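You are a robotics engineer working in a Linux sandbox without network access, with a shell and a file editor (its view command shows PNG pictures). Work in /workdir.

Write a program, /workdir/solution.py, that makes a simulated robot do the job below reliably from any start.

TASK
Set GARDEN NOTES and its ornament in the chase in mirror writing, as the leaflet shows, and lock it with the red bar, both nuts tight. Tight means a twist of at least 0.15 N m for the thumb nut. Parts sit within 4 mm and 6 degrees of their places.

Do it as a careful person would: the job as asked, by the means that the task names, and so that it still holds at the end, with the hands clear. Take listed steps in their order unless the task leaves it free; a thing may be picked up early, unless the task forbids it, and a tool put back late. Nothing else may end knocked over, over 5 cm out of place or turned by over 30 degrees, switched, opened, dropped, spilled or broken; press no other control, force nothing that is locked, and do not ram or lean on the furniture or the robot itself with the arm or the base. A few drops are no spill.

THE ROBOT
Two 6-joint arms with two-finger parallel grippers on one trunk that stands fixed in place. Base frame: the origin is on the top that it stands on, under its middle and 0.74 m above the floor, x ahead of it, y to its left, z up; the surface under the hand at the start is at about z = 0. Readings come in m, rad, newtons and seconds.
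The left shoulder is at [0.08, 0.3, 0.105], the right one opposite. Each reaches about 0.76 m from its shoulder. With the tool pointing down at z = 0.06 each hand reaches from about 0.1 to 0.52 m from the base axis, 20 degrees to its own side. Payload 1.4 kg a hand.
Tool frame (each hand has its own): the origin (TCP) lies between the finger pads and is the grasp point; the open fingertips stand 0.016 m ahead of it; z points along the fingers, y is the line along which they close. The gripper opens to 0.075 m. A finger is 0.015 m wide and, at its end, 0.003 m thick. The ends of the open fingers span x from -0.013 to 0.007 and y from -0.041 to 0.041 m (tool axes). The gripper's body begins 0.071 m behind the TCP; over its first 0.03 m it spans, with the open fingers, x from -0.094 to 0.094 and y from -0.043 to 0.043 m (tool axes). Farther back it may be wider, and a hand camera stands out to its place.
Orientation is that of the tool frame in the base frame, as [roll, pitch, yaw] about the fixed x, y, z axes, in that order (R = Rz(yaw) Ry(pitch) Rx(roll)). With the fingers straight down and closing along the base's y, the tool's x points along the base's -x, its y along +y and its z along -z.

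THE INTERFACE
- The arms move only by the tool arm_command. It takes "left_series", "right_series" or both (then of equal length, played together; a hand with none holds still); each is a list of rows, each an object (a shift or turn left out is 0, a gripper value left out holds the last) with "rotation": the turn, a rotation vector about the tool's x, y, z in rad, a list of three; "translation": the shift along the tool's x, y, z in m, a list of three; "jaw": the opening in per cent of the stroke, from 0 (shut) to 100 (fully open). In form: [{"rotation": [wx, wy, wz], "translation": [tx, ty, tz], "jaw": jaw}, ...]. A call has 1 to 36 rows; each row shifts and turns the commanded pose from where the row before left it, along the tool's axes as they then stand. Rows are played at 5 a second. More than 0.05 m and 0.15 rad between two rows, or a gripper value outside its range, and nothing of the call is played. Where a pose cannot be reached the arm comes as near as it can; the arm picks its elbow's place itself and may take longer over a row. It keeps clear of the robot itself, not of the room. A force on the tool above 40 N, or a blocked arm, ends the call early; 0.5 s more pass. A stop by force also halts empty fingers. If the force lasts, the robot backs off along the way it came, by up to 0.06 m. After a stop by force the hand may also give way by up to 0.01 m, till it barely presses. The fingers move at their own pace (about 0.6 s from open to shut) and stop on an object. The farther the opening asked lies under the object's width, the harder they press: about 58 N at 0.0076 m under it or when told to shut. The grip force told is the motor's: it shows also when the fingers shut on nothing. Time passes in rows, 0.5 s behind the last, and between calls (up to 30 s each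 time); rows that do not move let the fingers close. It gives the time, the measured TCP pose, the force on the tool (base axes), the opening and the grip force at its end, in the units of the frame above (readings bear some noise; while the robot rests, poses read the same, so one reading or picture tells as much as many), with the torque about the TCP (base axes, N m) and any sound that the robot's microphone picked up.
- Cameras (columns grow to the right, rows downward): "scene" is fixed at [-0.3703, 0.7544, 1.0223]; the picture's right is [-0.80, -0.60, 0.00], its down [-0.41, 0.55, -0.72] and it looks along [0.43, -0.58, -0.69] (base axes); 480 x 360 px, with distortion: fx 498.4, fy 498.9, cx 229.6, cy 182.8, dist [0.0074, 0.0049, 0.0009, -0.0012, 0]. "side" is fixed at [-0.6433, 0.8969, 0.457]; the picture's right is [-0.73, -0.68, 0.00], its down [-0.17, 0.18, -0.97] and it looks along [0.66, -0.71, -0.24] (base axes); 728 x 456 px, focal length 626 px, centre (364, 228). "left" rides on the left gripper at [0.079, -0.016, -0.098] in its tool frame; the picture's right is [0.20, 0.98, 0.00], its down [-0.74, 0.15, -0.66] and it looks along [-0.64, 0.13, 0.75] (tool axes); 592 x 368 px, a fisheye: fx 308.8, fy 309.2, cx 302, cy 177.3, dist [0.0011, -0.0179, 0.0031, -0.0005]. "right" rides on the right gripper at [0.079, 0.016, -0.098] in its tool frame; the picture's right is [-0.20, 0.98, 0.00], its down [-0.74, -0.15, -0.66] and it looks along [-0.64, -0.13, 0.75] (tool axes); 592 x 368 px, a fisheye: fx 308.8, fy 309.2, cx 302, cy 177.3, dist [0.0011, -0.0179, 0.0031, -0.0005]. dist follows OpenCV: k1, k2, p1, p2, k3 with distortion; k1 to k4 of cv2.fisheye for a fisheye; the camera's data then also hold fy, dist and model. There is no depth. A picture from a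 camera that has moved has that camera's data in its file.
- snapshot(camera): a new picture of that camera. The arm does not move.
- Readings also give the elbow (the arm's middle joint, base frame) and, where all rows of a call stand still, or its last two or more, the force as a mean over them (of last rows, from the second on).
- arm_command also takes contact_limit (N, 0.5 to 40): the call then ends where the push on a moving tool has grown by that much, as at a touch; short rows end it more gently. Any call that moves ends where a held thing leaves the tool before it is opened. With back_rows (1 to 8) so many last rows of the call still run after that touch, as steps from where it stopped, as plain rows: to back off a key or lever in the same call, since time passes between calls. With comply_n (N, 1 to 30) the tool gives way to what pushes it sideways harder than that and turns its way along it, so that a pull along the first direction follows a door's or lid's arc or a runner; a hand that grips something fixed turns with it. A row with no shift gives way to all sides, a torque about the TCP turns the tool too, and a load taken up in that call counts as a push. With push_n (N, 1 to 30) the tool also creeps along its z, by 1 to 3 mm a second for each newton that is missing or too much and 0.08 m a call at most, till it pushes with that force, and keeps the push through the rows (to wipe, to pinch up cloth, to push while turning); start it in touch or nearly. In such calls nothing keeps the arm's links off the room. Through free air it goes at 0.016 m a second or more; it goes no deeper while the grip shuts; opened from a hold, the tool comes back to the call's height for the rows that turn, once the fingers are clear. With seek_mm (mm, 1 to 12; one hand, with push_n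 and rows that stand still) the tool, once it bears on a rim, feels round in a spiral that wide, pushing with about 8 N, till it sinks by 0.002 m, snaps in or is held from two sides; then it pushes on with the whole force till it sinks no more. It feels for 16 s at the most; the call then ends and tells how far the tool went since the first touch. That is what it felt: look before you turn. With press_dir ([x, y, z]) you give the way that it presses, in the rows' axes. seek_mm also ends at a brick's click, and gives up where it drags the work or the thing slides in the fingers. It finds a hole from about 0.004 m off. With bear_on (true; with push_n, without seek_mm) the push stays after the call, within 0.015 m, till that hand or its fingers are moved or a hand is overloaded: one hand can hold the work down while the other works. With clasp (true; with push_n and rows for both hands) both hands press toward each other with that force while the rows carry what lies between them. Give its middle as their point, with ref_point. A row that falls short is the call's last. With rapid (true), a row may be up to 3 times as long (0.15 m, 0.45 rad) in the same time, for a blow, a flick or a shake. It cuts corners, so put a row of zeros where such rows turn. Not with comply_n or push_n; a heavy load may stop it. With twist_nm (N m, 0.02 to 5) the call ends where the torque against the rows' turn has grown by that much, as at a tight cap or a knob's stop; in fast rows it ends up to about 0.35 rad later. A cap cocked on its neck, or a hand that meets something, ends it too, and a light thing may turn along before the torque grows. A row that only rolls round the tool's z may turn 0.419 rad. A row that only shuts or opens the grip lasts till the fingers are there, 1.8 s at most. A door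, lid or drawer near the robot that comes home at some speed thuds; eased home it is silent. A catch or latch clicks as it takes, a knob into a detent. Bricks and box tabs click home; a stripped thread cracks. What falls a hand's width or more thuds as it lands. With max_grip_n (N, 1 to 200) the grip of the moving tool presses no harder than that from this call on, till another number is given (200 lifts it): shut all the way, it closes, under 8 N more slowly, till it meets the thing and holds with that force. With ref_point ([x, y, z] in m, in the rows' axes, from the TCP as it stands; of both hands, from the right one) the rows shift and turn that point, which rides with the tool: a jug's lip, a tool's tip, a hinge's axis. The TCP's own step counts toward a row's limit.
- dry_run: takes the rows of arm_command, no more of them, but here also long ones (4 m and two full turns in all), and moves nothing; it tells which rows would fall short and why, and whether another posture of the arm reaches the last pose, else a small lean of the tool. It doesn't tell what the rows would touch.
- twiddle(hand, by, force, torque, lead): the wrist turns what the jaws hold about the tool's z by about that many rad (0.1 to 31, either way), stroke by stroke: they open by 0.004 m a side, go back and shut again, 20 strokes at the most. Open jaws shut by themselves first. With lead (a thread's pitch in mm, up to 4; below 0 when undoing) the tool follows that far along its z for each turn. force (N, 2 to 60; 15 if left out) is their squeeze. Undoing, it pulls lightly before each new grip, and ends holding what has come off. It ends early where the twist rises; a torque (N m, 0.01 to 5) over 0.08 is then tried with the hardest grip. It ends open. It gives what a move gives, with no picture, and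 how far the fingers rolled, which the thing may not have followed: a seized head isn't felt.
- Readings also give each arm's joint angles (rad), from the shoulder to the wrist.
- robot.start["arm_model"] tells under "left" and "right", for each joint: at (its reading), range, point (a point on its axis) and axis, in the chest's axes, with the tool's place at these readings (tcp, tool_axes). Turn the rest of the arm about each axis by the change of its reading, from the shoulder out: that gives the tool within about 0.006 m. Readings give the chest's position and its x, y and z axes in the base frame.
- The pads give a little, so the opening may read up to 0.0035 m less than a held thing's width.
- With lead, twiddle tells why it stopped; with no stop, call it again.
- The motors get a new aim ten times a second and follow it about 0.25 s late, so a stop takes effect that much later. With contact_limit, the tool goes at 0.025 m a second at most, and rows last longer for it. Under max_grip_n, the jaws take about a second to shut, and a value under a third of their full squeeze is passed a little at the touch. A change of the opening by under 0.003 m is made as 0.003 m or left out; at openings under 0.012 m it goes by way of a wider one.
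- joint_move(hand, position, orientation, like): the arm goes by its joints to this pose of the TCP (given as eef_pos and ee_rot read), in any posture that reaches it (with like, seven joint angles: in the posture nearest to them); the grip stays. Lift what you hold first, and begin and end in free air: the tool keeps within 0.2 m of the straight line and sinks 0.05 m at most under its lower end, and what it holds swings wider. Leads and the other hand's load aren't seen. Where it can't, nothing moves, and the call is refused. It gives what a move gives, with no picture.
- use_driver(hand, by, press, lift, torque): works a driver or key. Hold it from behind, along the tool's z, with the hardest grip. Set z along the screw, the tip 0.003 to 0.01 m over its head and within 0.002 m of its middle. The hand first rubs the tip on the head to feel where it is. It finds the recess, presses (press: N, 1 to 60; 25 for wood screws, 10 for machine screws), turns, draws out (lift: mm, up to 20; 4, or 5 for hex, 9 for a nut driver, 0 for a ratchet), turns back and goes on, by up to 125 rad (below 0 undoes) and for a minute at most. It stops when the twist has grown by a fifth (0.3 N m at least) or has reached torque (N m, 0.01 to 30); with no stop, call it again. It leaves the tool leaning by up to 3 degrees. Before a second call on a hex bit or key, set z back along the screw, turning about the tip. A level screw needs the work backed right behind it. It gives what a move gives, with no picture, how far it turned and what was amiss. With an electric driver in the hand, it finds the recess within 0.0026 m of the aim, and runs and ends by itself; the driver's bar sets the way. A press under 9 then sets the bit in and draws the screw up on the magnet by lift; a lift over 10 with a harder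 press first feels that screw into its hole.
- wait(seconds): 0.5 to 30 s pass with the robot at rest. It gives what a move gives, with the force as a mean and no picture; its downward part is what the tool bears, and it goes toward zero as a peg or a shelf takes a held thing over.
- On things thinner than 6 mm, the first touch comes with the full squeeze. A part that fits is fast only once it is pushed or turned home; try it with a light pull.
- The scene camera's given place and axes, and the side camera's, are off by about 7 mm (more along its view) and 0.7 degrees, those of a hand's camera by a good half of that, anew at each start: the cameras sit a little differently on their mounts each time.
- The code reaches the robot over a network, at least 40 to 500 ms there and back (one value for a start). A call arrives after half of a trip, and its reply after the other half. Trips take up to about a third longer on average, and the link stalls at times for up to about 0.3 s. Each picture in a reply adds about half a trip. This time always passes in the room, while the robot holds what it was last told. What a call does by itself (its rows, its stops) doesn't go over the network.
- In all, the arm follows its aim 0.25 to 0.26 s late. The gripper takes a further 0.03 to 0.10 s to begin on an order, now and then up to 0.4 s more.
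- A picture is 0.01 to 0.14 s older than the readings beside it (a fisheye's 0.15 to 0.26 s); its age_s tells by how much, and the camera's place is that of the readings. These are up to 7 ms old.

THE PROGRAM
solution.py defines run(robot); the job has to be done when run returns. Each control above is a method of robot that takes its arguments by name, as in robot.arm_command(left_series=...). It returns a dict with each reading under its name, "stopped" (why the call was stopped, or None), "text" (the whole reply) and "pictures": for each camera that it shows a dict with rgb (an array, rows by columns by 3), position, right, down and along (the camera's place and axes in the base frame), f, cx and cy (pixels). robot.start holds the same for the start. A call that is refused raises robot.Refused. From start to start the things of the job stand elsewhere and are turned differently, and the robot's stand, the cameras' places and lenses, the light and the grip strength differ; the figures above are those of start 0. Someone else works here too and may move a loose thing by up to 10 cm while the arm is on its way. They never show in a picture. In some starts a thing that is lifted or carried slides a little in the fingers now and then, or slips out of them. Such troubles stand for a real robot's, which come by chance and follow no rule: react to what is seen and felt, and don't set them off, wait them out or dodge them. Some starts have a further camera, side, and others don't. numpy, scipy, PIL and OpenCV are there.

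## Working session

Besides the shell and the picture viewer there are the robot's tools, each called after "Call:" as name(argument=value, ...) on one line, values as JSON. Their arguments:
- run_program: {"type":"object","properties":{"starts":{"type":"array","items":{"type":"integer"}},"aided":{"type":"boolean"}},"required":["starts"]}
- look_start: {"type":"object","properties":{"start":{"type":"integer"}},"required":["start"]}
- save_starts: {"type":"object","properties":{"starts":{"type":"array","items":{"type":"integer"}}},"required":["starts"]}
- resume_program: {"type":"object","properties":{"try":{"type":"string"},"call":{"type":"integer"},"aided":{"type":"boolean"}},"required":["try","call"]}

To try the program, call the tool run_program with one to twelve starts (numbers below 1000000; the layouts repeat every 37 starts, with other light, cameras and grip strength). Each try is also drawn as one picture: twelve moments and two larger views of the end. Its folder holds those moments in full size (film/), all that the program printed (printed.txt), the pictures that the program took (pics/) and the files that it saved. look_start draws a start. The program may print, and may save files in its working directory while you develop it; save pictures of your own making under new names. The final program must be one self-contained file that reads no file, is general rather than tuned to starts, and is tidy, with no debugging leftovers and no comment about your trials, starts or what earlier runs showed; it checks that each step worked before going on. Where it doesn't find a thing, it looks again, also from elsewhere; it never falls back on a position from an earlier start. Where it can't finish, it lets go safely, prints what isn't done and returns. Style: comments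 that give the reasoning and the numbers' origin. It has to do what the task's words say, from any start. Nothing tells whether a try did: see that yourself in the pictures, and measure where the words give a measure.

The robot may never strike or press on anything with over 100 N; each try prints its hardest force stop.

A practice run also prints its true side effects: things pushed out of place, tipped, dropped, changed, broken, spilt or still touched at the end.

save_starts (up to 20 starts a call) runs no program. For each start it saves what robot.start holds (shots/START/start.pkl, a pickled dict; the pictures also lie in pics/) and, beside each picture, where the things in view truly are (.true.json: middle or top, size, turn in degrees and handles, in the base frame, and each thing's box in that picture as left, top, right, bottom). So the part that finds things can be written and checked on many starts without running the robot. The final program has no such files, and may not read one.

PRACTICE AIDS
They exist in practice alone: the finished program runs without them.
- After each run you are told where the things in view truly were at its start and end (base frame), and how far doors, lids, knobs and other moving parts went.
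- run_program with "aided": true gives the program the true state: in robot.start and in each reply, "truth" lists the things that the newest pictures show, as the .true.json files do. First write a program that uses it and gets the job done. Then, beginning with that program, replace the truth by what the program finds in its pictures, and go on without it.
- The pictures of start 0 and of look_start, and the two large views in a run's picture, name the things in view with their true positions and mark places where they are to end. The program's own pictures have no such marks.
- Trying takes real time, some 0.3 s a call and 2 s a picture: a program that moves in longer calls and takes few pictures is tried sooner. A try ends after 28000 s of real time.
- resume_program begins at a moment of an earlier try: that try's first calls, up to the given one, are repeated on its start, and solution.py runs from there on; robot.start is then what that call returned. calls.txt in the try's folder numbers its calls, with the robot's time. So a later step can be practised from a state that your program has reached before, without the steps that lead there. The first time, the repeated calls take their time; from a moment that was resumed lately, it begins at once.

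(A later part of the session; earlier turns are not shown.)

```bash
cd /workdir; cat src/l_job.py
```

```text
# ---------------------------------------------------------------- the job

# The leaflet's rows from left to right, with the head wall at the top: GARDEN, and NOTES with the leaf, mirrored.
ROWS = [[*"NEDRAG"], ["leaf", *"SETON"], []]
# The nuts' thread, measured from how they sink as they turn.
PITCH = 0.001
# How far each kind enters beside its place and over it (mm); the gaps leave room for the fingers and for errors.
ENTRY = dict.fromkeys(WIDTH, (5, -3, 2)) | dict(stick=(0, -7, 2), bar=(0, 0, 11), nut=(0, 0, 0))

Place = namedtuple("Place", "kind pose ends_row")


def layout():
    """The leaflet's steps: each part with its pose in the chase, packed against the head wall and to the left."""
    places, y = [], HEAD
    for row in ROWS:
        places.append(("stick", 0, y - STICK_WIDTH / 2, FLOOR, False))
        x, y = -SIDE, y - STICK_WIDTH
        for kind in row:
            places.append((kind, x + WIDTH[kind] / 2, y - BLOCK_LENGTH / 2, FLOOR, kind == row[-1]))
            x += WIDTH[kind]
        y -= BLOCK_LENGTH
    places.append(("bar", 0, STUD_Y, FLOOR, False))
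    places += [("nut", x, STUD_Y, FLOOR + BAR_TOP, False) for x in (-STUD_X, STUD_X)]
    return [Place(kind, shift(x * MM, y * MM, z * MM), last) for kind, x, y, z, last in places]


class Job(Handler):
    """Fills the chase step by step."""

    def at(self, place, x=0.0, y=0.0, z=0.0, lean=0.0):
        """A pose so many mm from a place."""
        return self.chase.pose @ place.pose @ shift(x * MM, y * MM, z * MM) @ turn(Y, lean)

    def holding(self, arm, place, *offset):
        """The tool's pose that has the held part so many mm from its place."""
        return self.at(place, *offset) @ inverse(arm.held.local)

    def misfit(self, thing, place):
        """How far (mm) the part's corners lie from where they belong, along each axis of the chase."""
        corners = footprint(thing.kind) * (thing.kind != "nut")
        offs = [apply(inverse(self.at(place)) @ thing.pose @ same, corners) - corners for same in symmetries(thing.kind)]
        return np.abs(min(offs, key=lambda off: np.abs(off).sum())).max(0) / MM

    def stir(self):
        """A push may have moved the chase and anything in it a little."""
        self.scene.loosen(self.chase, sliding(0.0005, 0.003))
        for thing in self.scene.fixed:
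            self.scene.loosen(thing, sliding(0.0007, 0.007))

    def check(self, thing, place):
        """The task allows 4 mm; the rest is left for the error of the pictures."""
        if not self.review(thing):
            raise Trouble(f"the {thing.kind} is not seen in its place")
        if self.misfit(thing, place).max() > 3:
            raise Trouble(f"the {thing.kind} lies {self.misfit(thing, place).max():.0f} mm off its place")

    def finals(self, room, place):
        """The ways to hold a part that let a hand set it in, each with its cost."""
        found = []
        grips = [grip for grip in grips_on(place.kind) if grip.quarter % 2 == 0 and not grip.slide]
        for arm, grip in itertools.product(self.scene.arms, grips):
            if place.kind == "nut":
                turns = self.stroke(room, arm, place, grip) if abs(grip.tilt) < 20 * DEG else []
                cost = 12 / np.ptp(turns) + 10 * abs(grip.tilt) if len(turns) > 3 else np.inf
            else:
                cost = room.cost(arm, self.at(place, *ENTRY[place.kind]) @ grip.pose, grip.span + 0.001)
            if cost < np.inf:
                found.append((cost, arm, grip))
        return found

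    def fetch(self, place):
        """Get a part for this place into a hand, by way of the table where one grip won't do."""
        for _ in range(4):
            things = self.find(place.kind)
            things = [thing for thing in things if thing.parent is self.chase] or things
            finals = self.finals(Room(self.scene, things[0] if things[0].parent else None), place)
            moves = [Room(self.scene, thing).next_move(thing, finals, self.at(place), self.banned) for thing in things]
            move = min(moves, key=lambda move: move.cost)
            if move.cost > TOO_RISKY + 3.4 * len(self.banned):
                raise Trouble(f"no hand can bring the {place.kind} to its place")
            self.take(move)
            if move.spot is None:
                return move.arm
            self.put_down(move.arm, move.spot)
            self.banned.clear()
        raise Trouble(f"the {place.kind} does not come to lie as it should")

    def bring(self, place):
        """Fetch a part and carry it over its place. Returns the arm that holds it."""
        arm = self.fetch(place)
        self.carry(arm, self.at(place, *ENTRY[place.kind][:2], CARRY / MM - FLOOR))
        return arm

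    def found_at(self, place, within):
        """The part that an earlier try has left within so many mm of this place, if any."""
        for thing in self.scene.loose():
            if thing.kind == place.kind and thing.parent and np.all(self.misfit(thing, place) < within):
                return thing

    def hover(self, arm, place, *offset, within=0.0012):
        """Hold the part just over what it must clear, and correct that from a picture."""
        for _ in range(4):
            tool = self.holding(arm, place, *offset)
            arm.settle(tool, 0.002)
            self.follow(arm)
            if not self.chase.confirmed:
                self.scene.lose(self.chase)
                self.survey(["chase"])
                self.carry(arm, raised(self.at(place, *offset), 0.015))
            elif length((tool - self.holding(arm, place, *offset))[:3, 3]) < 2 * within:
                break
        if length((arm.pose - self.holding(arm, place, *offset))[:2, 3]) > within:
            arm.settle(self.holding(arm, place, *offset), within, 6)

    def set_block(self, place):
        """Enter clear of the others and slide home. The arm is soft sideways (0.5 N a mm), so aiming 3 mm too far
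        packs the row. The last block has 2 mm to spare, so it packs the row from above the wall and then goes down."""
        arm = self.bring(place)
        thing, (x, y, z) = arm.held, ENTRY[place.kind]
        self.hover(arm, place, x, y, BLOCK_TOP + 5)
        if place.ends_row:
            over_wall = WALL_TOP - FLOOR + 4
            arm.lower(self.holding(arm, place, x, y, over_wall))
            arm.shake(self.holding(arm, place, -3, y, over_wall))
            x = -3
        arm.lower(self.holding(arm, place, x, y, z))
        arm.glide(self.holding(arm, place, x, 1, z), self.holding(arm, place, -3, 2, z), pace=0.003)
        arm.shake(self.holding(arm, place, -3, 2, z))
        arm.glide(self.holding(arm, place, -1, 0.5, -1), pace=0.002)
        self.stir()
        self.release(arm, self.chase)
        return thing

    def set_stick(self, place):
        stick = self.found_at(place, (2.5, 14, 3)) or self.lay_stick(self.bring(place), place)
        if not self.review(stick) or self.misfit(stick, place)[X] > 2.5:
            raise Trouble("the stick does not lie between the walls")
        self.push_home(stick, place)
        return stick

    def lay_stick(self, arm, place):
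        """A stick has 2 mm to spare in length, so one end goes in first and finds its wall, then the other follows."""
        thing, (_, y, z) = arm.held, ENTRY["stick"]
        room = Room(self.scene)
        end = min((1, -1), key=lambda end: room.cost(arm, self.holding(arm, place, 0, y, 10, end * 5 * DEG), arm.width, False))
        # Leant by 5 degrees its ends lie 7 mm under and over its middle.
        lean = end * 5 * DEG
        self.hover(arm, place, -4 * end, y, BLOCK_TOP + 10, lean)
        arm.lower(self.holding(arm, place, -4 * end, y, z + 7.5, lean))
        arm.shake(self.holding(arm, place, 4 * end, y, z + 7.5, lean))
        arm.glide(*[self.holding(arm, place, 4 * end, y, z + 7.5 * share, lean * share) for share in np.linspace(1, 0, 6)],
                  pace=0.002)
        arm.glide(self.holding(arm, place, end, y, -0.5), pace=0.002)
        self.stir()
        self.release(arm, self.chase, 0.004)
        return thing

    def fingertips_at(self, place):
        """The best arm and grip for reaching with shut fingers where this place's part would be held."""
        ways = [(cost + abs(grip.tilt) + np.abs(arm.joints_for(self.at(place) @ grip.pose) - arm.joints).max(), arm, grip)
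                for cost, arm, grip in self.finals(Room(self.scene, self.found_at(place, 15)), place)]
        if not ways:
            raise Trouble(f"no hand reaches the {place.kind} in the chase")
        return min(ways, key=lambda way: way[0])[1:]

    def push_home(self, stick, place):
        """Push the stick to the head with the shut fingers, which are 4 mm thick where they touch it.

        The bar will have only 1 mm to spare, so all must be packed."""
        arm, grip = self.fingertips_at(place)
        touch = -STICK_WIDTH / 2 - 4
        for beyond in (6, 9, 12):
            short = (inverse(self.at(place)) @ stick.pose)[Y, 3] / MM
            behind, ahead = (self.at(place, 0, y) @ grip.pose for y in (short + touch - 4, touch + beyond))
            self.travel(arm, raised(behind, 0.03), jaw=0)
            arm.lower(behind)
            arm.glide(ahead, pace=0.003)
            arm.shake(ahead)
            arm.glide(self.at(place, 0, touch - 4) @ grip.pose, pace=0.005)
            arm.rise(CARRY)
            self.stir()
            self.scene.loosen(self.chase, sliding(0.002, 0.01))
            self.scene.put(stick, self.chase, place.pose, lying(0.0015, 0.02))
            self.scene.look(arm, reaches=(10, 6, 4, 2))
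            if stick not in self.scene.things or self.misfit(stick, place)[Y] < 1:
                return

    def set_bar(self, place):
        bar = self.found_at(place, (5, 5, 20)) or self.lay_bar(self.bring(place), place)
        if not self.review(bar):
            raise Trouble("the bar is not seen on its studs")
        if self.misfit(bar, place).max() > 2:
            # It hangs askew on the studs, so press its middle down.
            arm, grip = self.fingertips_at(place)
            touch = self.at(place, 0, 0, BAR_TOP - TIP_HEIGHT["bar"]) @ grip.pose
            self.travel(arm, raised(touch, 0.03), jaw=0)
            arm.lower(raised(touch, -0.001))
            arm.rise(CARRY - 0.01)
            self.scene.put(bar, self.chase, place.pose, lying(0.001, 0.01))
            self.scene.look(arm)
        return bar

    def lay_bar(self, arm, place):
        """The fingers don't fit between bar and stick, so the bar is let go half way down the studs."""
        thing, studs = arm.held, STUD_TOP - FLOOR
        for _ in range(4):
            self.hover(arm, place, 0, 0, studs + 3, within=0.0007)
            for _ in range(2):
                arm.shake(self.holding(arm, place, 0, 0, studs - 3.5))
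            if self.misfit(thing, place)[Z] < studs - 2:
                break
        else:
            raise Trouble("the bar does not go onto the studs")
        arm.lower(self.holding(arm, place, *ENTRY["bar"]))
        self.release(arm, self.chase, 0.006)
        return thing

    def stroke(self, room, arm, place, grip):
        """The longest run of turns round a stud at which the hand is at ease, clockwise."""
        turns = np.arange(0, -4 * np.pi, -10 * DEG)
        costs = np.tile([room.cost(arm, self.at(place) @ turn(Z, angle) @ grip.pose, grip.span + OPENING, False, 0.02)
                         for angle in turns[:36]], 2)
        runs = [list(run) for easy, run in itertools.groupby(range(72), lambda i: costs[i] < costs.min() + 2) if easy]
        return turns[max(runs, key=len)[:36]] if runs else []

    def set_nut(self, place):
        nut = self.found_at(place, (4, 4, 10))
        if nut:
            arm, grip = self.fingertips_at(place)
        else:
            arm = self.fetch(place)
            nut, grip = arm.held, arm.grip
        turns = self.stroke(Room(self.scene, nut), arm, place, grip)
        if arm.held:
            self.start_nut(arm, place._replace(pose=place.pose @ turn(Z, turns[0])))
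        self.screw(arm, grip, nut, place, turns)
        return nut

    def start_nut(self, arm, stud):
        nut, top = arm.held, STUD_TOP - FLOOR - BAR_TOP
        self.carry(arm, self.at(stud, 0, 0, CARRY / MM - BAR_TOP))
        for _ in range(4):
            self.hover(arm, stud, 0, 0, top + 3, within=0.0007)
            arm.shake(self.holding(arm, stud, 0, 0, top - 2.5))
            # On the stud it sinks 2.5 mm into its lead-in; on the stud's rim it stays above the top.
            if self.height(nut, stud) > top - 1.3:
                arm.play(rest=3, push_n=5, seek_mm=3)
            if self.height(nut, stud) < top - 1:
                return
        raise Trouble("the nut does not go onto the stud")

    def height(self, thing, place):
        return (inverse(self.at(place)) @ thing.pose)[Z, 3] / MM

    def screw(self, arm, grip, nut, place, turns):
        """Run the nut down stroke by stroke, till the twist rises with the nut on the bar."""
        scene, wide = self.scene, grip.span + OPENING

        def tool(angle, down=0.0):
            """The nut is round, so its pose counts only as a place."""
            return self.at(place, 0, 0, self.height(nut, place) - down / MM) @ turn(Z, angle) @ hold

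        def twist(start, pace, torque):
            """Turn on to the stroke's end, bearing down a little. Returns the turn at which the twist stopped it."""
            angles = np.append(np.arange(start, turns[-1], -pace)[1:], turns[-1])
            tools = [tool(angle, 0.0007 + PITCH * (start - angle) / (2 * np.pi)) for angle in angles]
            if arm.glide(*tools, pace=0.045, rest=1, twist_nm=torque):
                middle = (turns[0] + turns[-1]) / 2
                return middle + wrap(yaw_of(inverse(self.at(place)) @ arm.pose @ inverse(hold)) - middle)

        def grasp(look):
            """The jaws centre the soft arm on the nut, so 2.5 mm are near enough."""
            arm.settle(tool(turns[0]), 0.0025)
            if look:
                scene.look(arm)
                if not nut.confirmed:
                    raise Trouble("the nut is not seen on its stud")
            if length((arm.pose - tool(turns[0]))[:3, 3] * [1, 1, 1.5]) > 0.003:
                arm.settle(tool(turns[0]), 0.002)
            arm.play(jaw=0, rest=2)
            if not arm.holds(grip):
                arm.play(jaw=wide, rest=2)
                raise Trouble("the jaws missed the nut on its stud")

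        hold = inverse(nut.local) if arm.held else grip.pose
        scene.put(nut, self.chase, place.pose @ shift(z=self.height(nut, place) * MM), [0.0005] * 3 + [0.003] * 3)
        if not arm.held:
            self.travel(arm, tool(turns[0], -0.025), jaw=wide)
            scene.look(arm)
            arm.lower(tool(turns[0]))
            grasp(True)
        arm.held = None
        for count in range(int(12 * 2 * np.pi / np.ptp(turns)) + 6):
            # Fast strokes stop up to 0.35 rad (0.16 N m) late; the slow try after it proves the twist.
            stop = twist(turns[0], 0.14, 0.2)
            tight = stop is not None and twist(stop, 0.04, 0.27) is not None
            arm.play(jaw=wide, rest=2)
            turned = turns[0] - (turns[-1] if stop is None else stop)
            nut.local = raised(nut.local, -PITCH * turned / (2 * np.pi))
            scene.loosen(nut, [0, 0, 0.0006, 0, 0, 0])
            scene.loosen(self.chase, sliding(0.0005, 0.01))
            if tight:
                break
            hold = grip.pose
            arm.glide(*[tool(angle, -0.001) for angle in np.linspace(turns[0] - turned, turns[0], int(turned / 0.14) + 2)],
                      pace=0.045)
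            grasp(count < 2 or count % 3 == 1)
        else:
            raise Trouble("the nut does not get tight")
        arm.rise(CARRY - 0.01)
        scene.look(arm)

    def fill(self, places):
        """Do the first of these steps, trying again after a trouble."""
        place = places[0]
        self.banned.clear()
        for attempt in range(10):
            try:
                for arm in self.scene.arms if attempt else ():
                    self.free_hand(arm)
                # A part that was lost from sight may lie in the way, so all of this kind are sought.
                self.survey(["chase"] + [other.kind for other in places if other.kind == place.kind], 12)
                thing = {"stick": self.set_stick, "bar": self.set_bar, "nut": self.set_nut}.get(place.kind, self.set_block)(place)
                self.check(thing, place)
                self.scene.fixed.append(thing)
                return
            except Trouble as trouble:
                print(f"{place.kind}: {trouble}")
        raise Trouble(f"the {place.kind} could not be set")

    def withdraw(self):
        for step, arm in itertools.product((self.free_hand, self.park), self.scene.arms):
            for _ in range(2):
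                try:
                    step(arm)
                    break
                except Trouble as trouble:
                    print(f"Withdrawing the {arm.name} hand: {trouble}")


def run(robot):
    job, places = Job(robot), layout()
    try:
        job.prepare()
        job.survey(["chase"] + [place.kind for place in places], 30)
        job.sound_wall()
        while places:
            job.fill(places)
            places.pop(0)
    except Trouble as trouble:
        print(f"Stopped: {trouble}.")
    job.withdraw()
    print("Not done: " + ", ".join(place.kind for place in places) if places else "The forme is set and locked.")
```

```bash
cd /workdir; cat src/i_look.py; cat dev/fake.py
```

```text
# ---------------------------------------------------------------- looking

# The table within the arms' reach, as a map with a cell for each centimetre.
CELL, CORNER = 0.01, np.array([-0.1, -0.9])
GRID = np.stack([*np.meshgrid(CORNER[X] + CELL * np.arange(90), CORNER[Y] + CELL * np.arange(180)), np.zeros((180, 90))], -1)

# The table before the arms, and the strip in which the wall on the right is sought, with a cell for each 3 mm across.
AHEAD = GRID[50:130, 15:60]
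STRIP = np.stack(np.broadcast_arrays(np.arange(0.05, 0.5, 0.01)[:, None], np.arange(-0.37, -0.95, -0.003), 0), -1)


def disc(radius):
    return cv2.getStructuringElement(cv2.MORPH_ELLIPSE, (2 * round(radius / CELL) + 1,) * 2)


def well_within(shown, cell=CELL):
    """Where the middle of a small part, and of a long one, may lie for a picture to show enough of it."""
    return np.array([cv2.erode(np.uint8(shown), disc(radius * CELL / cell)) for radius in (0.02, 0.06)]) > 0


def on_map(image, points, outside=0):
    return View.pick(image, (points[..., :2] - CORNER) / CELL, outside)


def footprint(kind, margin=0.0):
    x, y = SHAPES[kind][0].high[:2] + margin
    return np.c_[rectangle(-x, x, -y, y), np.zeros(4)]


def crown(kind):
    return np.array([0, 0, SHAPES[kind][-1].high[Z]])


class Scene(World):
    """The tracked world, and how pictures add parts to it and take them out."""

    def __init__(self, robot):
        super().__init__([Arm(name, robot) for name in ("right", "left")])
        self.arms[0].other, self.arms[1].other = self.arms[::-1]
        self.robot, self.views, self.fixed, self.wall_rays, self.astray = robot, {}, [], [], set()
        # Where parts have lain, where the table is seen to be bare (above 0) or not, and what is worth a look
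        # for a small part and for a long one.
        self.used, self.bare = np.zeros(GRID.shape[:2], np.uint8), np.zeros(GRID.shape[:2], np.float32)
        self.interest = np.zeros((2, *GRID.shape[:2]))

    def of_kind(self, kind):
        return [thing for thing in self.things if thing.kind == kind]

    def loose(self):
        return [t for t in self.things if t.kind != "chase" and t not in self.fixed and t.parent not in self.arms]

    def mind(self, place, radius, weight):
        self.interest = np.maximum(self.interest, weight * (length(GRID[..., :2] - place[:2]) < radius))

    def lose(self, thing, astray=False):
        """It is not where it was; it can have been moved by 10 cm. Astray, it may lie on top of others."""
        if astray:
            self.astray.add(thing.kind)
        if thing.sure:
            self.mind(thing.pose[:3, 3], 0.13, 3)
            self.bare[length(GRID - thing.pose[:3, 3]) < 0.13] = 0
        self.remove(thing)

    def snapshot(self, arm):
        return View(self.robot.snapshot(camera=arm.name)["pictures"][arm.name])

    def look(self, arm, search=(), reaches=(6, 4, 2)):
        """Take a picture and track; search it for these kinds, and for any that are not where they were."""
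        view = self.views[arm] = self.snapshot(arm)
        self.age_slack(arm)
        view.hide_robot(arm, self.arms)
        view.camera = arm.pose @ arm.mount
        if view.camera[Z, 3] > 0.22 or not arm.casts:
            arm.casts += view.cast_over(AHEAD)
        view.rgb /= np.median(arm.casts or [np.ones(3)], 0).astype(np.float32)
        self.seek_wall(arm, view)
        view.paint_over(self.wall() + 0.015)
        self.absorb(arm, view, sight(view, search), reaches)
        gone = [t for t in self.loose() if t.shown > 0.6 * t.outline and t.support < (0.33 if t.sure else 0.55)
                and view.shows(t.pose[None, None, :3, 3], view.camera)[1].all()]
        for thing in gone:
            self.lose(thing)
        if gone:
            self.absorb(arm, view, sight(view, {thing.kind for thing in gone}), reaches)
        self.chart(arm, view)
        return view

    def seek_wall(self, arm, view):
        """The wall is bluer than the table by about 0.15. Keep the rays to its foot, where the hue steps up for good."""
        pixels, good = view.shows(STRIP, view.camera)
        r, _, b = cv2.split(View.pick(cv2.blur(view.rgb, (3, 3)), pixels))
        hues = np.where(good, (b - r) / (b + r + 6), np.nan)
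        means = np.lib.stride_tricks.sliding_window_view(hues, 5, 1).mean(2)
        before, behind, far = means[:, :-12], means[:, 5:-7], means[:, 12:]
        steps = np.where((np.abs(before) < 0.08) & (np.minimum(behind, far) - before > 0.07), behind - before, 0)
        rows = np.flatnonzero(steps.max(1) > 0)
        if len(rows) >= 8:
            columns = steps.argmax(1)[rows] + 4
            rays = view.rays((pixels[rows, columns] + pixels[rows, columns + 1]) / 2)
            self.wall_rays = self.wall_rays[-11:] + [(arm, arm.joints, rays)]

    def rightmost(self):
        """The least y of the parts, and of the room that the right arm has at its start."""
        return min([apply(thing.pose, footprint(thing.kind))[:, Y].min() for thing in self.things if thing.sure] + [-0.41])

    def wall_feet(self):
        """The y of points on the wall's foot. Its rays are laid on the table anew, as the arms' errors get better known."""
        feet, limit = [], self.rightmost() + 0.015
        for arm, joints, rays in self.wall_rays:
            camera = arm.tool_at(joints) @ arm.mount
            rays = rays @ camera[:3, :3].T
            feet += [y for y in camera[Y, 3] - camera[Z, 3] * rays[:, Y] / rays[:, Z] if y < limit]
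        return feet if len(feet) >= 15 else []

    def wall(self):
        """The wall's y. Till it is seen, it may stand right behind the parts or the bare table."""
        return np.median(self.wall_feet() or min([self.rightmost() - 0.01, *GRID[(self.bare > 0).sum(1) > 12, 0, Y] + 0.04]))

    def chart(self, arm, view):
        """Enter in the maps what the picture shows."""
        pixels, good = view.shows(GRID, view.camera)
        self.interest[well_within(good)] *= 0.3
        covered = np.zeros(good.shape, np.uint8)
        covered[good] = cast(self.things, self.poses_in(arm), view.rays(pixels[good]))[2] >= 0
        good &= cv2.dilate(covered, disc(CELL)) == 0
        r, g, b = cv2.split(View.pick(cv2.blur(view.rgb, (3, 3)), pixels))
        plain = (np.abs(r - b) < 0.11 * (r + b)) & (np.abs(r - g) < 0.05 * (r + g))
        self.bare = np.clip(self.bare + np.float32(good * (2 * plain - 1)), -2, 2)
        for thing in self.things:
            if thing.sure and thing.parent is None:
                corners = (apply(thing.pose, footprint(thing.kind))[:, :2] - CORNER) / CELL
                cv2.fillConvexPoly(self.used, np.int32(np.rint(corners)), 1)

    def pair_up(self, arm, view, sighted):
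        """Which known thing is each sighted part? All pairs must agree on how far the arm errs.

        Where several agree on more than the filter thinks possible, the filter is wrong about the arm."""
        poses, sensitivity, pairs = self.poses_in(arm), arm.sensitivity(), []
        for kind, pose, _ in sighted:
            pixel = view.project(apply(inverse(view.camera) @ pose, crown(kind)))
            for thing in self.of_kind(kind):
                index = self.things.index(thing)
                points = np.tile(apply(poses[index], crown(kind)), (2, 1))
                rows = self.rows(arm, sensitivity, poses, points, view.slopes(points, np.eye(2)), np.full(2, index))
                near = length(pixel - view.project(points[0])) < 12 + 3 * np.sqrt(np.trace(rows @ self.covariance @ rows.T))
                off = (on_plane(view, pixel, thing) - thing.pose[:3, 3])[:2]
                if length(off) < 0.1 and abs(wrap(yaw_of(thing.pose) - yaw_of(pose), min(PERIOD[kind], np.pi))) < 15 * DEG:
                    pairs.append((thing, pixel, off, near))
        groups = [([pair for pair in pairs if length(pair[2] - off) < 0.022], length(off)) for _, _, off, _ in pairs]
        group = max(groups, key=lambda group: len(group[0]) - group[1], default=[[]])[0]
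        expected = [pair for pair in group if pair[3]]
        if len(group) > 2 * len(expected) + 1:
            self.loosen(arm, arm.SPREAD)
            expected = group
        return [(thing, crown(thing.kind), pixel) for thing, pixel, _, _ in expected]

    def absorb(self, arm, view, sighted, reaches):
        """Update from a picture, and take in the sighted parts that are new."""
        first = view.camera
        self.update(arm, view, reaches, self.pair_up(arm, view, sighted))
        new = []
        for kind, pose, share in sorted(sighted, key=lambda entry: entry[0] != "chase"):
            pose = view.camera @ inverse(first) @ pose
            pixel = view.project(apply(inverse(view.camera) @ pose, crown(kind)))
            thing = Thing(kind, turn(Z, yaw_of(pose)))
            thing.local[:2, 3] = on_plane(view, pixel, thing)[:2]
            if share > 0.58 and self.admit(thing, pixel, share, view, pose):
                new.append((thing, crown(kind), pixel))
        if new:
            self.update(arm, view, reaches, new)
        for thing, _, _ in new:
            if not thing.confirmed:
                self.remove(thing)

    def admit(self, thing, pixel, share, view, fitted):
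        """Add a sighted part, unless a known one at its place fits the picture as well."""
        if thing.kind == "chase" and self.of_kind("chase"):
            return False
        rivals = [t for t in self.things if "chase" not in (t.kind, thing.kind)
                  and length((on_plane(view, pixel, t) - t.pose[:3, 3])[:2]) < 0.016]
        for rival in rivals:
            if rival not in self.loose() or rival.confirmed and try_out(view, rival.kind, rival.pose)[0] > share - 0.05:
                return False
        for rival in rivals:
            self.remove(rival)
        for chase in self.of_kind("chase"):
            # What lies within the chase's outline lies on its floor.
            raised_thing = Thing(thing.kind, shift(z=FLOOR * MM))
            local = inverse(chase.pose) @ shift(*on_plane(view, pixel, raised_thing)[:2]) @ turn(Z, yaw_of(thing.pose))
            if np.all(np.abs(local[:2, 3]) < np.array([SIDE, CHASE_Y]) * MM):
                thing.parent, thing.local = chase, shift(*local[:2, 3], FLOOR * MM) @ turn(Z, yaw_of(local))
        for content in self.things if thing.kind == "chase" else ():
            if content.parent and content.parent not in self.arms:
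                content.parent = thing
        self.add(thing, lying(0.03, 0.1))
        if thing.kind in self.astray:
            # A nut's outline hardly tells its tilt.
            tilt = 0 if thing.kind == "nut" else 0.06
            thing.local = thing.local @ inverse(thing.pose) @ (fitted if tilt else level(fitted, fitted[Z, 3]))
            self.loosen(thing, [0, 0, 0.01, tilt, tilt, 0])
        return True


def on_plane(view, pixel, thing):
    """Where a pixel's ray meets the level of the thing's top."""
    eye, ray = view.camera[:3, 3], view.camera[:3, :3] @ view.rays(pixel)
    return eye + ray * (apply(thing.pose, crown(thing.kind))[Z] - eye[Z]) / ray[Z]


# offline logic/planner check with perfect kinematics and perception. usage: fake.py starts...
exec(open('/workdir/dev/S.py').read())
import json
WALLS=pickle.load(open('/workdir/keep/walls.pkl','rb'))
class Fake:
    class Refused(Exception): pass
    def __init__(s,k):
        s.start=pickle.load(open(f'/workdir/shots/{k}/start.pkl','rb'));s.t=0;s.looks=0
        T=json.load(open(f'/workdir/shots/{k}/pics/000_scene.true.json'))['things']
        s.truth=[(kind_of(t),tpose(t)) for t in T];s.m={h:ArmModel(h) for h in('right','left')}
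        for m in s.m.values(): m.read(s.start);m.aim=m.foot@chain(m.joints)[-1]
        rng=np.random.default_rng(k);need=['nut','nut']+[x for x in('bar','R') if x not in[a for a,_ in s.truth]]
        P=np.array([p[:2,3] for _,p in s.truth])
        for kind in need:
            while True:
                w=rng.dirichlet(np.ones(len(P))*.15);p=shift(*(w@P+rng.normal(0,.03,2)).clip(-1,.46))@turn(Z,rng.uniform(0,6.3));pts=apply(p,outline_points(kind))
                if pts[:,1].min()>WALLS[k%37][0]+.03 and all((np.abs(apply(inverse(q),pts))[:,:2]-SHAPES[kk][0].high[:2]).max(1).min()>.02 for kk,q in s.truth): break
            s.truth.append((kind,p))
        s.spun=0;s.far=0;s.wall=WALLS[k%37][0];s.near=(9,);s.leaf=(9,);s.seen=False
    def reply(s,stopped=None):
        r=dict(stopped=stopped,time=s.t,text='')
        for h,m in s.m.items():
            q=m.joints;r[h+'_joint angles']=[m.sign*q[0],q[1],0,q[2],q[3],m.sign*q[4]+np.pi/2,m.sign*q[5]];r[h+'_gripper_width']=m.width;r[h+'_grasp_force']=0
        return r
    def joint_move(s,hand,**k): m=s.m[hand];m.aim=m.foot@chain(m.joints)[-1];return s.reply()
    def arm_command(s,left_series=None,right_series=None,**o):
        h='left' if left_series else 'right';m=s.m[h];rows=left_series or right_series;assert 0<len(rows)<=36;s.t+=.8
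        for r in rows:
            assert length(np.array(r['translation']))<=.05 and length(np.array(r['rotation']))<=.15,r
            m.aim=m.aim@pose_of(np.r_[r['translation'],r['rotation']]);s.t+=max(.2,length(np.array(r['translation']))/.025*('contact_limit' in o))
            q=solve_joints(inverse(m.foot)@m.aim);s.far=min(s.far,leeway(q).min());m.joints=q
            P=apply(m.aim,np.vstack([body_points(round(m.width,3),m.sign),finger_points(round(m.width,3))]));B=m.balls(q)[6:20]
            s.near=min(s.near,(min(P[:,1].min(),(B[:,1]-B[:,3]).min())-s.wall,OUT[-1] if OUT else ''))
            if 'jaw' in r:
                m.width=r['jaw']*STROKE/100;s.t+=.6
                if r['jaw']==0 and SC[0]:
                    for t in SC[0].things:
                        if t.kind!='chase' and length((t.pose-m.aim)[:2,3])<(.065 if t.kind in LONG and t not in SC[0].fixed and t.parent is None else .016) and abs(m.aim[2,3]-t.pose[2,3])<.034:
                            c=np.abs((inverse(m.aim)@t.pose)[1,:2]);m.width=2*SHAPES[t.kind][0].high[c.argmax()]-.0007
            if 'twist_nm' in o:
                nut=min(SC[0].of_kind('nut'),key=lambda t:length((t.pose-m.aim)[:2,3]))
                if nut.local[2,3]<(FLOOR+BAR_TOP+.3)*MM: return s.reply('twist')
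        return s.reply()
    def snapshot(s,camera): return dict(pictures=s.start['pictures'])
SC=[None];ALL=os.environ.get('ALL')
def look(self,arm,search=(),reaches=()):
    SC[0]=self;R=self.robot;R.t+=.6;R.looks+=1
    v=self.views.get(arm) or self.snapshot(arm);self.views[arm]=v;v.hide_robot(arm,self.arms);v.camera=arm.pose@arm.mount
    for e in list(R.truth):
        if search and v.shows(apply(e[1],outline_points(e[0])*.8)[None],v.camera)[1].mean()>(.7 if e[0]=='chase' else .9): self.add(Thing(*e),lying(.001,.01));R.truth=[x for x in R.truth if x is not e]
    for t in self.things:
        t.shown,t.support=50,.9
        if v.shows(t.pose[None,None,:3,3],v.camera)[1].all(): t.seen_from.append(v.camera[:3,3]);t.best=.9
    R.seen|=v.shows(np.array([[(x,R.wall-.03,0) for x in np.arange(.05,.5,.01)]]),v.camera)[1].sum()>15
    v.rgb[:]=100;self.chart(arm,v);self.bare[GRID[...,1]<R.wall]=0;return v
Scene.wall_feet=lambda s:[s.robot.wall]*int(s.robot.seen)
Scene.look=look;fit_mount=lambda *a:1;try_out=lambda *a:(1,None)
_take=Job.take
def take(self,m):
    OUT.append('%s:%s%d/%d%s=%.0f%s'%(m.thing.kind,m.arm.name[0],m.grip.quarter,round(m.grip.tilt/DEG),'s'*bool(m.grip.slide)+'L'*int(m.symmetry[2,2]<.99),m.cost,'' if m.spot is None else '>'));_take(self,m)
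Job.take=take
_screw=Job.screw
def screw(self,arm,grip,nut,place,turns): OUT.append('(%.0f)'%(np.ptp(turns)/DEG));_screw(self,arm,grip,nut,place,turns)
Job.screw=screw
_survey=Job.survey
def survey(self,e,n=25):
    a=self.scene.robot.looks;_survey(self,e,n);a=self.scene.robot.looks-a
    if a: OUT.append('survey%d'%a)
Job.survey=survey
for k in map(int,sys.argv[1:]):
    OUT=[];R=Fake(k);t=time.time();run(R);print(k,'t%.0f looks%d cpu%.0f lim%.2f wall%.0f@%s |'%(R.t,R.looks,time.time()-t,R.far,R.near[0]*1e3,R.near[1]),' '.join(o for o in OUT if '=' not in o or ALL or int(o.split('=')[1].strip('>'))>=6),'regrasps',sum('>' in o for o in OUT),flush=True)
```

```bash
cd /workdir; cat dev/xlib.py; cat dev/S.py; ls runs/024_start164; grep -n -i "force" runs/024_start164/texts.txt | head -10 | cut -c1-250
```

```text
LOGF=open('log.txt','a',buffering=1);JOB=[None];PLACE=[None]
_print=print;RT=[0,0,0];T0=time.time()
def note(*a): _print(*a,file=LOGF)
def print(*a): note('!!',*a);_print('[%d]'%JOB[0].scene.robot.n,*a)
def where():
    f=sys._getframe(2);n=[]
    while f and f.f_code.co_name!='run':
        if f.f_code.co_name not in('play','glide','g','look','snapshot','<listcomp>','fill','xfill','xlook'): n.append(f.f_code.co_name)
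        f=f.f_back
    return '.'.join(n[:3][::-1])
CAP=6000
class Cap(BaseException): pass
_run=run
def run(robot):
    try: _run(robot)
    except Cap: _print('dev cap')
    note('END t %.0f real %.0f'%(JOB[0].scene.robot.t,time.time()-T0))
class Log:
    def __init__(s,robot,n=0): s._r=robot;s.n=n;s.start=robot.start;s.Refused=robot.Refused;s.pic=None;s.truth=None;s.t=0
    def __getattr__(s,k):
        f=getattr(s._r,k)
        def g(**kw):
            s.n+=1;t0=time.time()
            if t0-T0>CAP: note('CAP');raise Cap()
            try: r=f(**kw)
            except s.Refused as e: note(s.n,where(),k,'REFUSED',e);raise
            RT[k=='snapshot']+=time.time()-t0;RT[2]+=k=='snapshot'
            if k=='snapshot': s.pic=r['pictures'][kw['camera']];s.truth=r.get('truth');return r
            h=kw.get('hand') or('left' if 'left_series' in kw else 'right');s.t=r['time']
            arm=[a for a in JOB[0].scene.arms if a.name==h][0];old=arm.joints,arm.width;arm.read(r)
            lag=(solve_joints(inverse(arm.foot)@arm.aim)-arm.joints)*1e3
            rel=''
            if PLACE[0] and JOB[0].scene.of_kind('chase'):
                p=inverse(JOB[0].at(PLACE[0]))@(arm.held.pose if arm.held else arm.pose)
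                if length(p[:2,3])<.04: rel=('H' if arm.held else 'T')+str(step_of(p)*U6 if arm.held else p[:3,3]*1e3)
            note(s.n,'%.0f'%r['time'],h[0],where(),'' if k=='arm_command' else k,rel,'lag',lag.round().astype(int),'F',np.round(r[h+'_contact_force']).astype(int),'M%.2f'%r[h+'_moment'][2],'w%.1f'%(arm.width*1e3),('STOP '+r['stopped'][:110]) if r['stopped'] else '')
            if 'push_n' in kw or r['stopped'] or 'short' in r['text']: _print(s.n,r['text'][:1500],file=open('texts.txt','a'))
            arm.joints,arm.width=old
            return r
        return g
_look=Scene.look
def xlook(self,arm,*a,**k):
    before=dumps(self);n0=set(self.things);v=_look(self,arm,*a,**k);R=self.robot
    pic=dict(R.pic);pic['rgb']=cv2.imencode('.png',pic['rgb'])[1]
    pickle.dump(dict(n=R.n,h=arm.name,pic=pic,truth=R.truth,before=before,args=(a,k),tag=where(),after=dumps(self)),open('looks.pkl','ab'))
    s=' '.join('%s%s:%d/%.2f'%(t.kind,'*' if t is arm.held else '' if t in n0 else '+',t.shown,t.support) for t in self.things if t is arm.held or t not in n0 or t.shown>=12 and(t.support<.6 or t.kind=='chase'))
    held='held'+str(step_of(arm.held.local@arm.grip.pose)*U6) if arm.held else ''
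    note(R.n,'LOOK',arm.name[0],where(),len(self.things),s,held,'LOST '+' '.join(t.kind for t in n0 if t not in self.things) if n0-set(self.things) else '','wall%.0f'%(self.wall()*1e3) if 'glance' in where() else '')
    return v
Scene.look=xlook
_init=Job.__init__
def xinit(self,robot): JOB[0]=self;_init(self,robot if isinstance(robot,Log) else Log(robot))
Job.__init__=xinit
_fill=Job.fill
def xfill(self,places):
    place=places[0];R=self.scene.robot;i=[np.allclose(p.pose,place.pose) for p in layout()].index(True);PLACE[0]=place
    open('ck%02d.pkl'%i,'wb').write(dumps((self,R.n),True));note('=====',i,place.kind,'call',R.n,'t %.0f'%R.t,'real %.0f moves %.0f pics %.0f n %d cpu %.0f'%(time.time()-T0,*RT,time.process_time()))
    if LAST<0: raise Trouble('dev stop')
    _fill(self,places);t=self.scene.fixed[-1];note('DONE',i,place.kind,step_of(inverse(self.at(place))@t.pose)*U6,'%d/%.2f'%(t.shown,t.support))
    if i>=LAST: raise Trouble('dev stop')
Job.fill=xfill;LAST=99
_take=Job.take
def take(self,m):
    note('TAKE',m.thing.kind,m.arm.name,m.grip.quarter,round(m.grip.tilt/DEG),'s'*bool(m.grip.slide)+'L'*int(m.symmetry[2,2]<.99),'cost %.1f'%m.cost,m.thing.pose[:2,3]*1e3,'' if m.spot is None else 'spot%s'%(m.spot[:2,3]*1e3));_take(self,m)
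Job.take=take
_fm=fit_mount
def fit_mount(arm,views): a=_fm(arm,views);note('mount',arm.name,'%.2f'%a,arm.mount[:3,3]*1e3);return a
def resume(robot,run_dir,i):
    """use as run(): continue from checkpoint i of an earlier try"""
    R=Log(robot);job,R.n=loads(open(f'/workdir/runs/{run_dir}/ck{i:02d}.pkl','rb').read(),R);JOB[0]=job
    try:
        for j in range(i,18): job.fill(layout()[j:])
    except Trouble as t: print('Stopped',t)
    job.withdraw()
import glob,os
os.environ.setdefault('OMP_NUM_THREADS','1');os.environ.setdefault('OPENBLAS_NUM_THREADS','1')
for f in sorted(glob.glob('/workdir/src/*.py'))+['/workdir/dev/reg.py']: exec(compile(open(f).read(),f,'exec'))
def sheet(ims,n,f='/tmp/m1.png'):
    ims=list(ims)
    while len(ims)%n: ims.append(ims[0]*0)
    cv2.imwrite(f,np.vstack([np.hstack(ims[r:r+n]) for r in range(0,len(ims),n)])[:,:,::-1])
def overlay(rgb,view,things,poses,k=2,gam=1):
    im=cv2.resize((255*(rgb/255.)**gam).astype(np.uint8),None,fx=k,fy=k,interpolation=cv2.INTER_CUBIC)
    e=Edges(view,things,poses,2)
    if len(e.pixels):
        for u,a,b in zip(e.pixels,e.offsets,e.steepness): cv2.circle(im,tuple(np.round((u*k+(k-1)/2)*4).astype(int)),3,(0,255,0) if abs(a)<1 and b>.04 else (0,0,255),-1,shift=2)
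    return im
def recs(run,ns=None):
    f=open(f'/workdir/runs/{run}/looks.pkl','rb')
    while True:
        try: r=pickle.load(f)
        except (EOFError,pickle.UnpicklingError): return
        if ns is None or r['n'] in ns: r['pic']['rgb']=cv2.imdecode(r['pic']['rgb'],1);r['run']=run;yield r
class PicRobot:
    def __init__(s,r): s.r=r
    def snapshot(s,camera): return dict(pictures={camera:s.r['pic']})
def state(r,key='after'):
    sc=loads(r[key],PicRobot(r));arm=sc.arms[r['h']=='left'];return sc,arm
def replay(r):
    sc,arm=state(r,'before');sc.look(arm,*r['args'][0],**r['args'][1]);return sc,arm
def view_of(r,sc,arm): v=View(r['pic']);v.hide_robot(arm,sc.arms);v.camera=arm.pose@arm.mount;return v
def draw(r,k=1.5,gam=.8,label=True,st=None,dots=True):
    sc,a=st or state(r);v=view_of(r,sc,a);ps=sc.poses_in(a)
    im=overlay(r['pic']['rgb'],v,sc.things,ps,k,gam) if sc.things and dots else cv2.resize((255*(r['pic']['rgb']/255.)**gam).astype(np.uint8),None,fx=k,fy=k,interpolation=cv2.INTER_CUBIC)
    for t,p in zip(sc.things,ps):
        if label and t.shown: cv2.putText(im,'%s %.2f'%(t.kind,t.support),tuple(int(z) for z in v.project(p[:3,3])*k+[-20,22]),0,.4,(200,0,200),1,cv2.LINE_AA)
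    cv2.putText(im,'%s %d %s'%(r['run'],r['n'],r['tag']),(4,14),0,.45,(255,255,0),1,cv2.LINE_AA)
    return im
calls.txt
ck00.pkl
ck01.pkl
ck02.pkl
ck03.pkl
ck04.pkl
ck05.pkl
ck06.pkl
ck07.pkl
ck08.pkl
ck09.pkl
ck10.pkl
ck11.pkl
ck12.pkl
ck13.pkl
ck14.pkl
ck15.pkl
ck16.pkl
ck17.pkl
film
film.png
log.txt
looks.pkl
pics
printed.txt
solution.py
texts.txt
4:left_contact_force: [0.9, -0.1, 0.0]
7:left_grasp_force: 35.2
12:right_contact_force: [0.5, -0.4, 0.5]
15:right_grasp_force: 0.1
25:left_contact_force: [0.1, 0.2, -0.3]
28:left_grasp_force: 34.6
33:right_contact_force: [0.2, -0.6, 0.3]
36:right_grasp_force: 0.0
46:left_contact_force: [1.0, 0.4, 0.7]
49:left_grasp_force: 34.6
```

```bash
cd /workdir; cat src/f_world.py
```

```text
# ---------------------------------------------------------------- tracking

def lying(place, angle):
    """The uncertainty of a part that lies flat."""
    return np.array([place, place, 0.0002, 0.003, 0.003, angle])


def sliding(place, angle):
    """The uncertainty that a push along the table adds."""
    return np.array([place, place, 0, 0, 0, angle])


class Thing:
    """A part, with its pose in the frame of what carries it: the table (None), the chase or a hand."""

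    def __init__(self, kind, local, parent=None):
        self.kind, self.local, self.parent = kind, local, parent
        self.shown, self.support, self.best = 0, 0.0, 0.0
        self.seen_from = []
        self.outline = sum(len(prism.outline) for prism in SHAPES[kind] if prism.material != WOOD)

    @property
    def pose(self):
        return self.local if self.parent is None else self.parent.pose @ self.local

    def nudge(self, step):
        self.local = self.local @ pose_of(step)

    @property
    def confirmed(self):
        """Did the last picture show enough of its outline, and where the model has it?"""
        return self.shown >= 12 and self.support > (0.5 if self.sure else 0.68)

    @property
    def sure(self):
        """Seen from two places 4 cm apart, and once clearly. True parts mostly show 0.8 to 0.95 of their outline,
        chance likenesses in the leaflet or in other things up to 0.74."""
        return bool(self.best > 0.78 and length(np.ptp(self.seen_from, axis=0)) > 0.04)


def carry_over(pose):
    """Turns a small step of a frame into the step of another frame that is fixed to it at this pose."""
    back = pose[:3, :3].T
    return np.block([[back, back @ np.cross(pose[:3, 3], np.eye(3))], [np.zeros((3, 3)), back]])


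def cast(things, poses, rays):
    """For rays from the camera, with the things' poses in its frame: reach, material and index of what is met."""
    reach, material, owner = np.full(len(rays), np.inf), np.full(len(rays), TABLE), np.full(len(rays), -1)
    for index, (thing, pose) in enumerate(zip(things, poses)):
        eye, local = inverse(pose)[:3, 3], rays @ pose[:3, :3] + 1e-12
        size = length(SHAPES[thing.kind][0].high) + 0.003
        k = np.flatnonzero(eye @ eye - (local @ eye) ** 2 < size ** 2)
        for prism in SHAPES[thing.kind] if len(k) else ():
            met = prism.hit(eye, local[k])
            nearer = met < reach[k]
            reach[k[nearer]], material[k[nearer]], owner[k[nearer]] = met[nearer], prism.material, index
    return reach, material, owner


class Edges:
    """The points of the things' outlines that a picture should show, and what it shows there."""

    def __init__(self, view, things, poses, reach, blur=INK_BLUR):
        rows = []
        for index, (thing, pose) in enumerate(zip(things, poses)):
            for prism in SHAPES[thing.kind]:
                points, tangents, quarters = prism.silhouette(inverse(pose)[:3, 3])
                labels = np.tile((index, prism.material), (len(points), 1))
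                rows.append(np.c_[apply(pose, points), tangents @ pose[:3, :3].T, labels, quarters])
        rows = np.vstack(rows)
        pixels, normals = view.edge_pixels(rows[:, :3], rows[:, 3:6])
        k = np.flatnonzero(View.pick(view.hidden, pixels[:, None] + [[-3], [3]] * normals[:, None], 1).max(1) == 0)
        probes = np.vstack([pixels[k] + d * normals[k] for d in (-1.5, 1.5)])
        depth, material, met = (a.reshape(2, -1) for a in cast(things, poses, view.rays(probes)))
        owner, inside, quarter = rows[k, 6:].astype(int).T
        contrasts = CONTRAST[inside, material[1]]
        clear = (met[0] == owner) & (material[0] == inside) & contrasts.any(1) & (depth.min(0) > length(rows[k, :3]) - 0.015)
        k = k[clear]
        self.points, self.pixels, self.normals = rows[k, :3], pixels[k], normals[k]
        self.owner, self.quarter, self.inky = owner[clear], quarter[clear], inside[clear] == INK
        self.offsets = self.steepness = np.zeros(0)
        if len(k):
            self.offsets, self.steepness = view.find_edges(self.pixels, self.normals, contrasts[clear], reach)
        self.offsets = self.offsets + blur * self.inky
        self.weights = edge_weights(self.offsets, self.steepness, reach)
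        self.slopes = view.slopes(self.points, self.normals)

    def support(self, index):
        """How well a thing's outline is found, from 0 to 1: in all, and on each of its sides that shows.

        An edge may be 1.2 pixels off, or 0.6 mm where that is more."""
        own = self.owner == index
        allowed = np.maximum(1.2, 0.0006 * length(self.slopes[own]))
        fit = np.exp(-(self.offsets[own] / allowed) ** 2) * np.clip(self.steepness[own] / 0.06, 0, 1)
        sides = {q: fit[self.quarter[own] == q].mean() for q in range(4) if np.sum(self.quarter[own] == q) >= 4}
        return (fit.mean() if sides else 0.0), sides


class World:
    """A Kalman filter over both arms' errors and all parts' poses."""

    def __init__(self, arms):
        self.arms, self.things = list(arms), []
        self.covariance = np.diag(np.concatenate([arm.SPREAD for arm in arms]) ** 2)

    def span(self, node):
        size = len(ArmModel.SPREAD)
        if node in self.arms:
            return np.arange(size) + size * self.arms.index(node)
        return np.arange(6) + size * len(self.arms) + 6 * self.things.index(node)

    def add(self, thing, spread):
        self.things.append(thing)
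        self.covariance = np.pad(self.covariance, (0, 6))
        self.loosen(thing, spread)

    def remove(self, thing):
        span = self.span(thing)
        self.covariance = np.delete(np.delete(self.covariance, span, 0), span, 1)
        self.things.remove(thing)

    def loosen(self, thing, spread):
        span = self.span(thing)
        self.covariance[span, span] += np.square(spread)

    def put(self, thing, parent, local, spread):
        """The thing now rides on parent, and only this is known of its pose."""
        self.remove(thing)
        thing.parent, thing.local = parent, local
        self.add(thing, spread)

    def age_slack(self, arm):
        """The slack is forgotten over about 0.3 rad of joint travel, and in part by any move."""
        kept = 0.9 * np.exp(-length(arm.joints - arm.seen_at) / 0.3)
        span = self.span(arm)[arm.SLACK]
        arm.errors[arm.SLACK] *= kept
        self.covariance[span] *= kept
        self.covariance[:, span] *= kept
        self.covariance[span, span] += (1 - kept ** 2) * arm.SPREAD[arm.SLACK] ** 2
        arm.seen_at = arm.joints

    def poses_in(self, arm):
        back = inverse(arm.pose @ arm.mount)
        return [back @ thing.pose for thing in self.things]

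    def rows(self, arm, sensitivity, poses, points, slopes, owner):
        """How the pixel measures of points on the things change with the filter's state."""
        rows = np.zeros((len(points), len(self.covariance)))
        for index in np.unique(owner):
            k, thing = np.flatnonzero(owner == index), self.things[index]
            local = slopes[k] @ poses[index][:3, :3]
            own = np.c_[local, np.cross(apply(inverse(poses[index]), points[k]), local)]
            rows[np.ix_(k, self.span(thing))] = own
            if thing.parent in self.things:
                rows[np.ix_(k, self.span(thing.parent))] = own @ carry_over(thing.local)
            if thing.parent is not arm:
                rows[np.ix_(k, self.span(arm))] = -own @ carry_over(arm.mount @ poses[index]) @ sensitivity
        return rows

    def update(self, arm, view, reaches, sightings=()):
        """Fit arm and things to the picture's edges, from coarse to fine. Sightings (thing, point on it, pixel)
        only lead the fit near enough to begin."""
        if not self.things:
            return
        sensitivity, prior = arm.sensitivity(), np.linalg.inv(self.covariance)
        total, blur = np.zeros(len(prior)), self.span(arm)[arm.BLUR]

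        def solve(rows, offsets, weights):
            rows = rows * weights[:, None]
            information = prior + rows.T @ rows
            step = np.linalg.solve(information, rows.T @ (offsets * weights) - prior @ total)
            total[:] += step
            for node in self.arms + self.things:
                node.nudge(step[self.span(node)])
            return information

        for tolerance in (30, 10, 4, 2) if sightings else ():
            poses = self.poses_in(arm)
            owner = np.repeat([self.things.index(thing) for thing, _, _ in sightings], 2)
            points = np.array([apply(poses[i], point) for i, (_, point, _) in zip(owner[::2], sightings)])
            offsets = np.array([pixel for _, _, pixel in sightings]) - view.project(points)
            points = np.repeat(points, 2, 0)
            slopes = view.slopes(points, np.tile(np.eye(2), (len(sightings), 1)))
            solve(self.rows(arm, sensitivity, poses, points, slopes, owner), offsets.ravel(),
                  np.repeat(1 / np.hypot(1, length(offsets) / tolerance), 2))
        information = prior
        for last, reach in zip([False] * len(reaches) + [True], [*reaches, 2]):
            poses = self.poses_in(arm)
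            edges = Edges(view, self.things, poses, reach, INK_BLUR - arm.errors[arm.BLUR])
            for index, thing in enumerate(self.things if reach == 2 else ()):
                thing.shown, (thing.support, sides) = np.sum(edges.owner == index), edges.support(index)
                ends = [sides[q] for q in (0, 2) if q in sides]
                if ends and thing.kind in ("stick", "bar"):
                    # Misplaced lengthwise, it would still fit along its long sides.
                    thing.support = min(thing.support, 0.2 + 2 * max(ends))
                if last and not thing.confirmed:
                    edges.weights[edges.owner == index] = 0
            rows = self.rows(arm, sensitivity, poses, edges.points, edges.slopes, edges.owner)
            rows[:, blur] = edges.inky
            information = solve(rows, edges.offsets, edges.weights)
        covariance = np.linalg.inv(information)
        self.covariance = (covariance + covariance.T) / 2
        # Errors of the models are the same along an edge, so no picture may settle a part for good.
        view.camera = arm.pose @ arm.mount
        for thing in self.things:
            if thing.confirmed:
                self.loosen(thing, sliding(0.0002, 0.0002 / length(SHAPES[thing.kind][0].high)))
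                thing.seen_from.append(view.camera[:3, 3])
                thing.best = max(thing.best, thing.support * (thing.shown > 0.3 * thing.outline))
```

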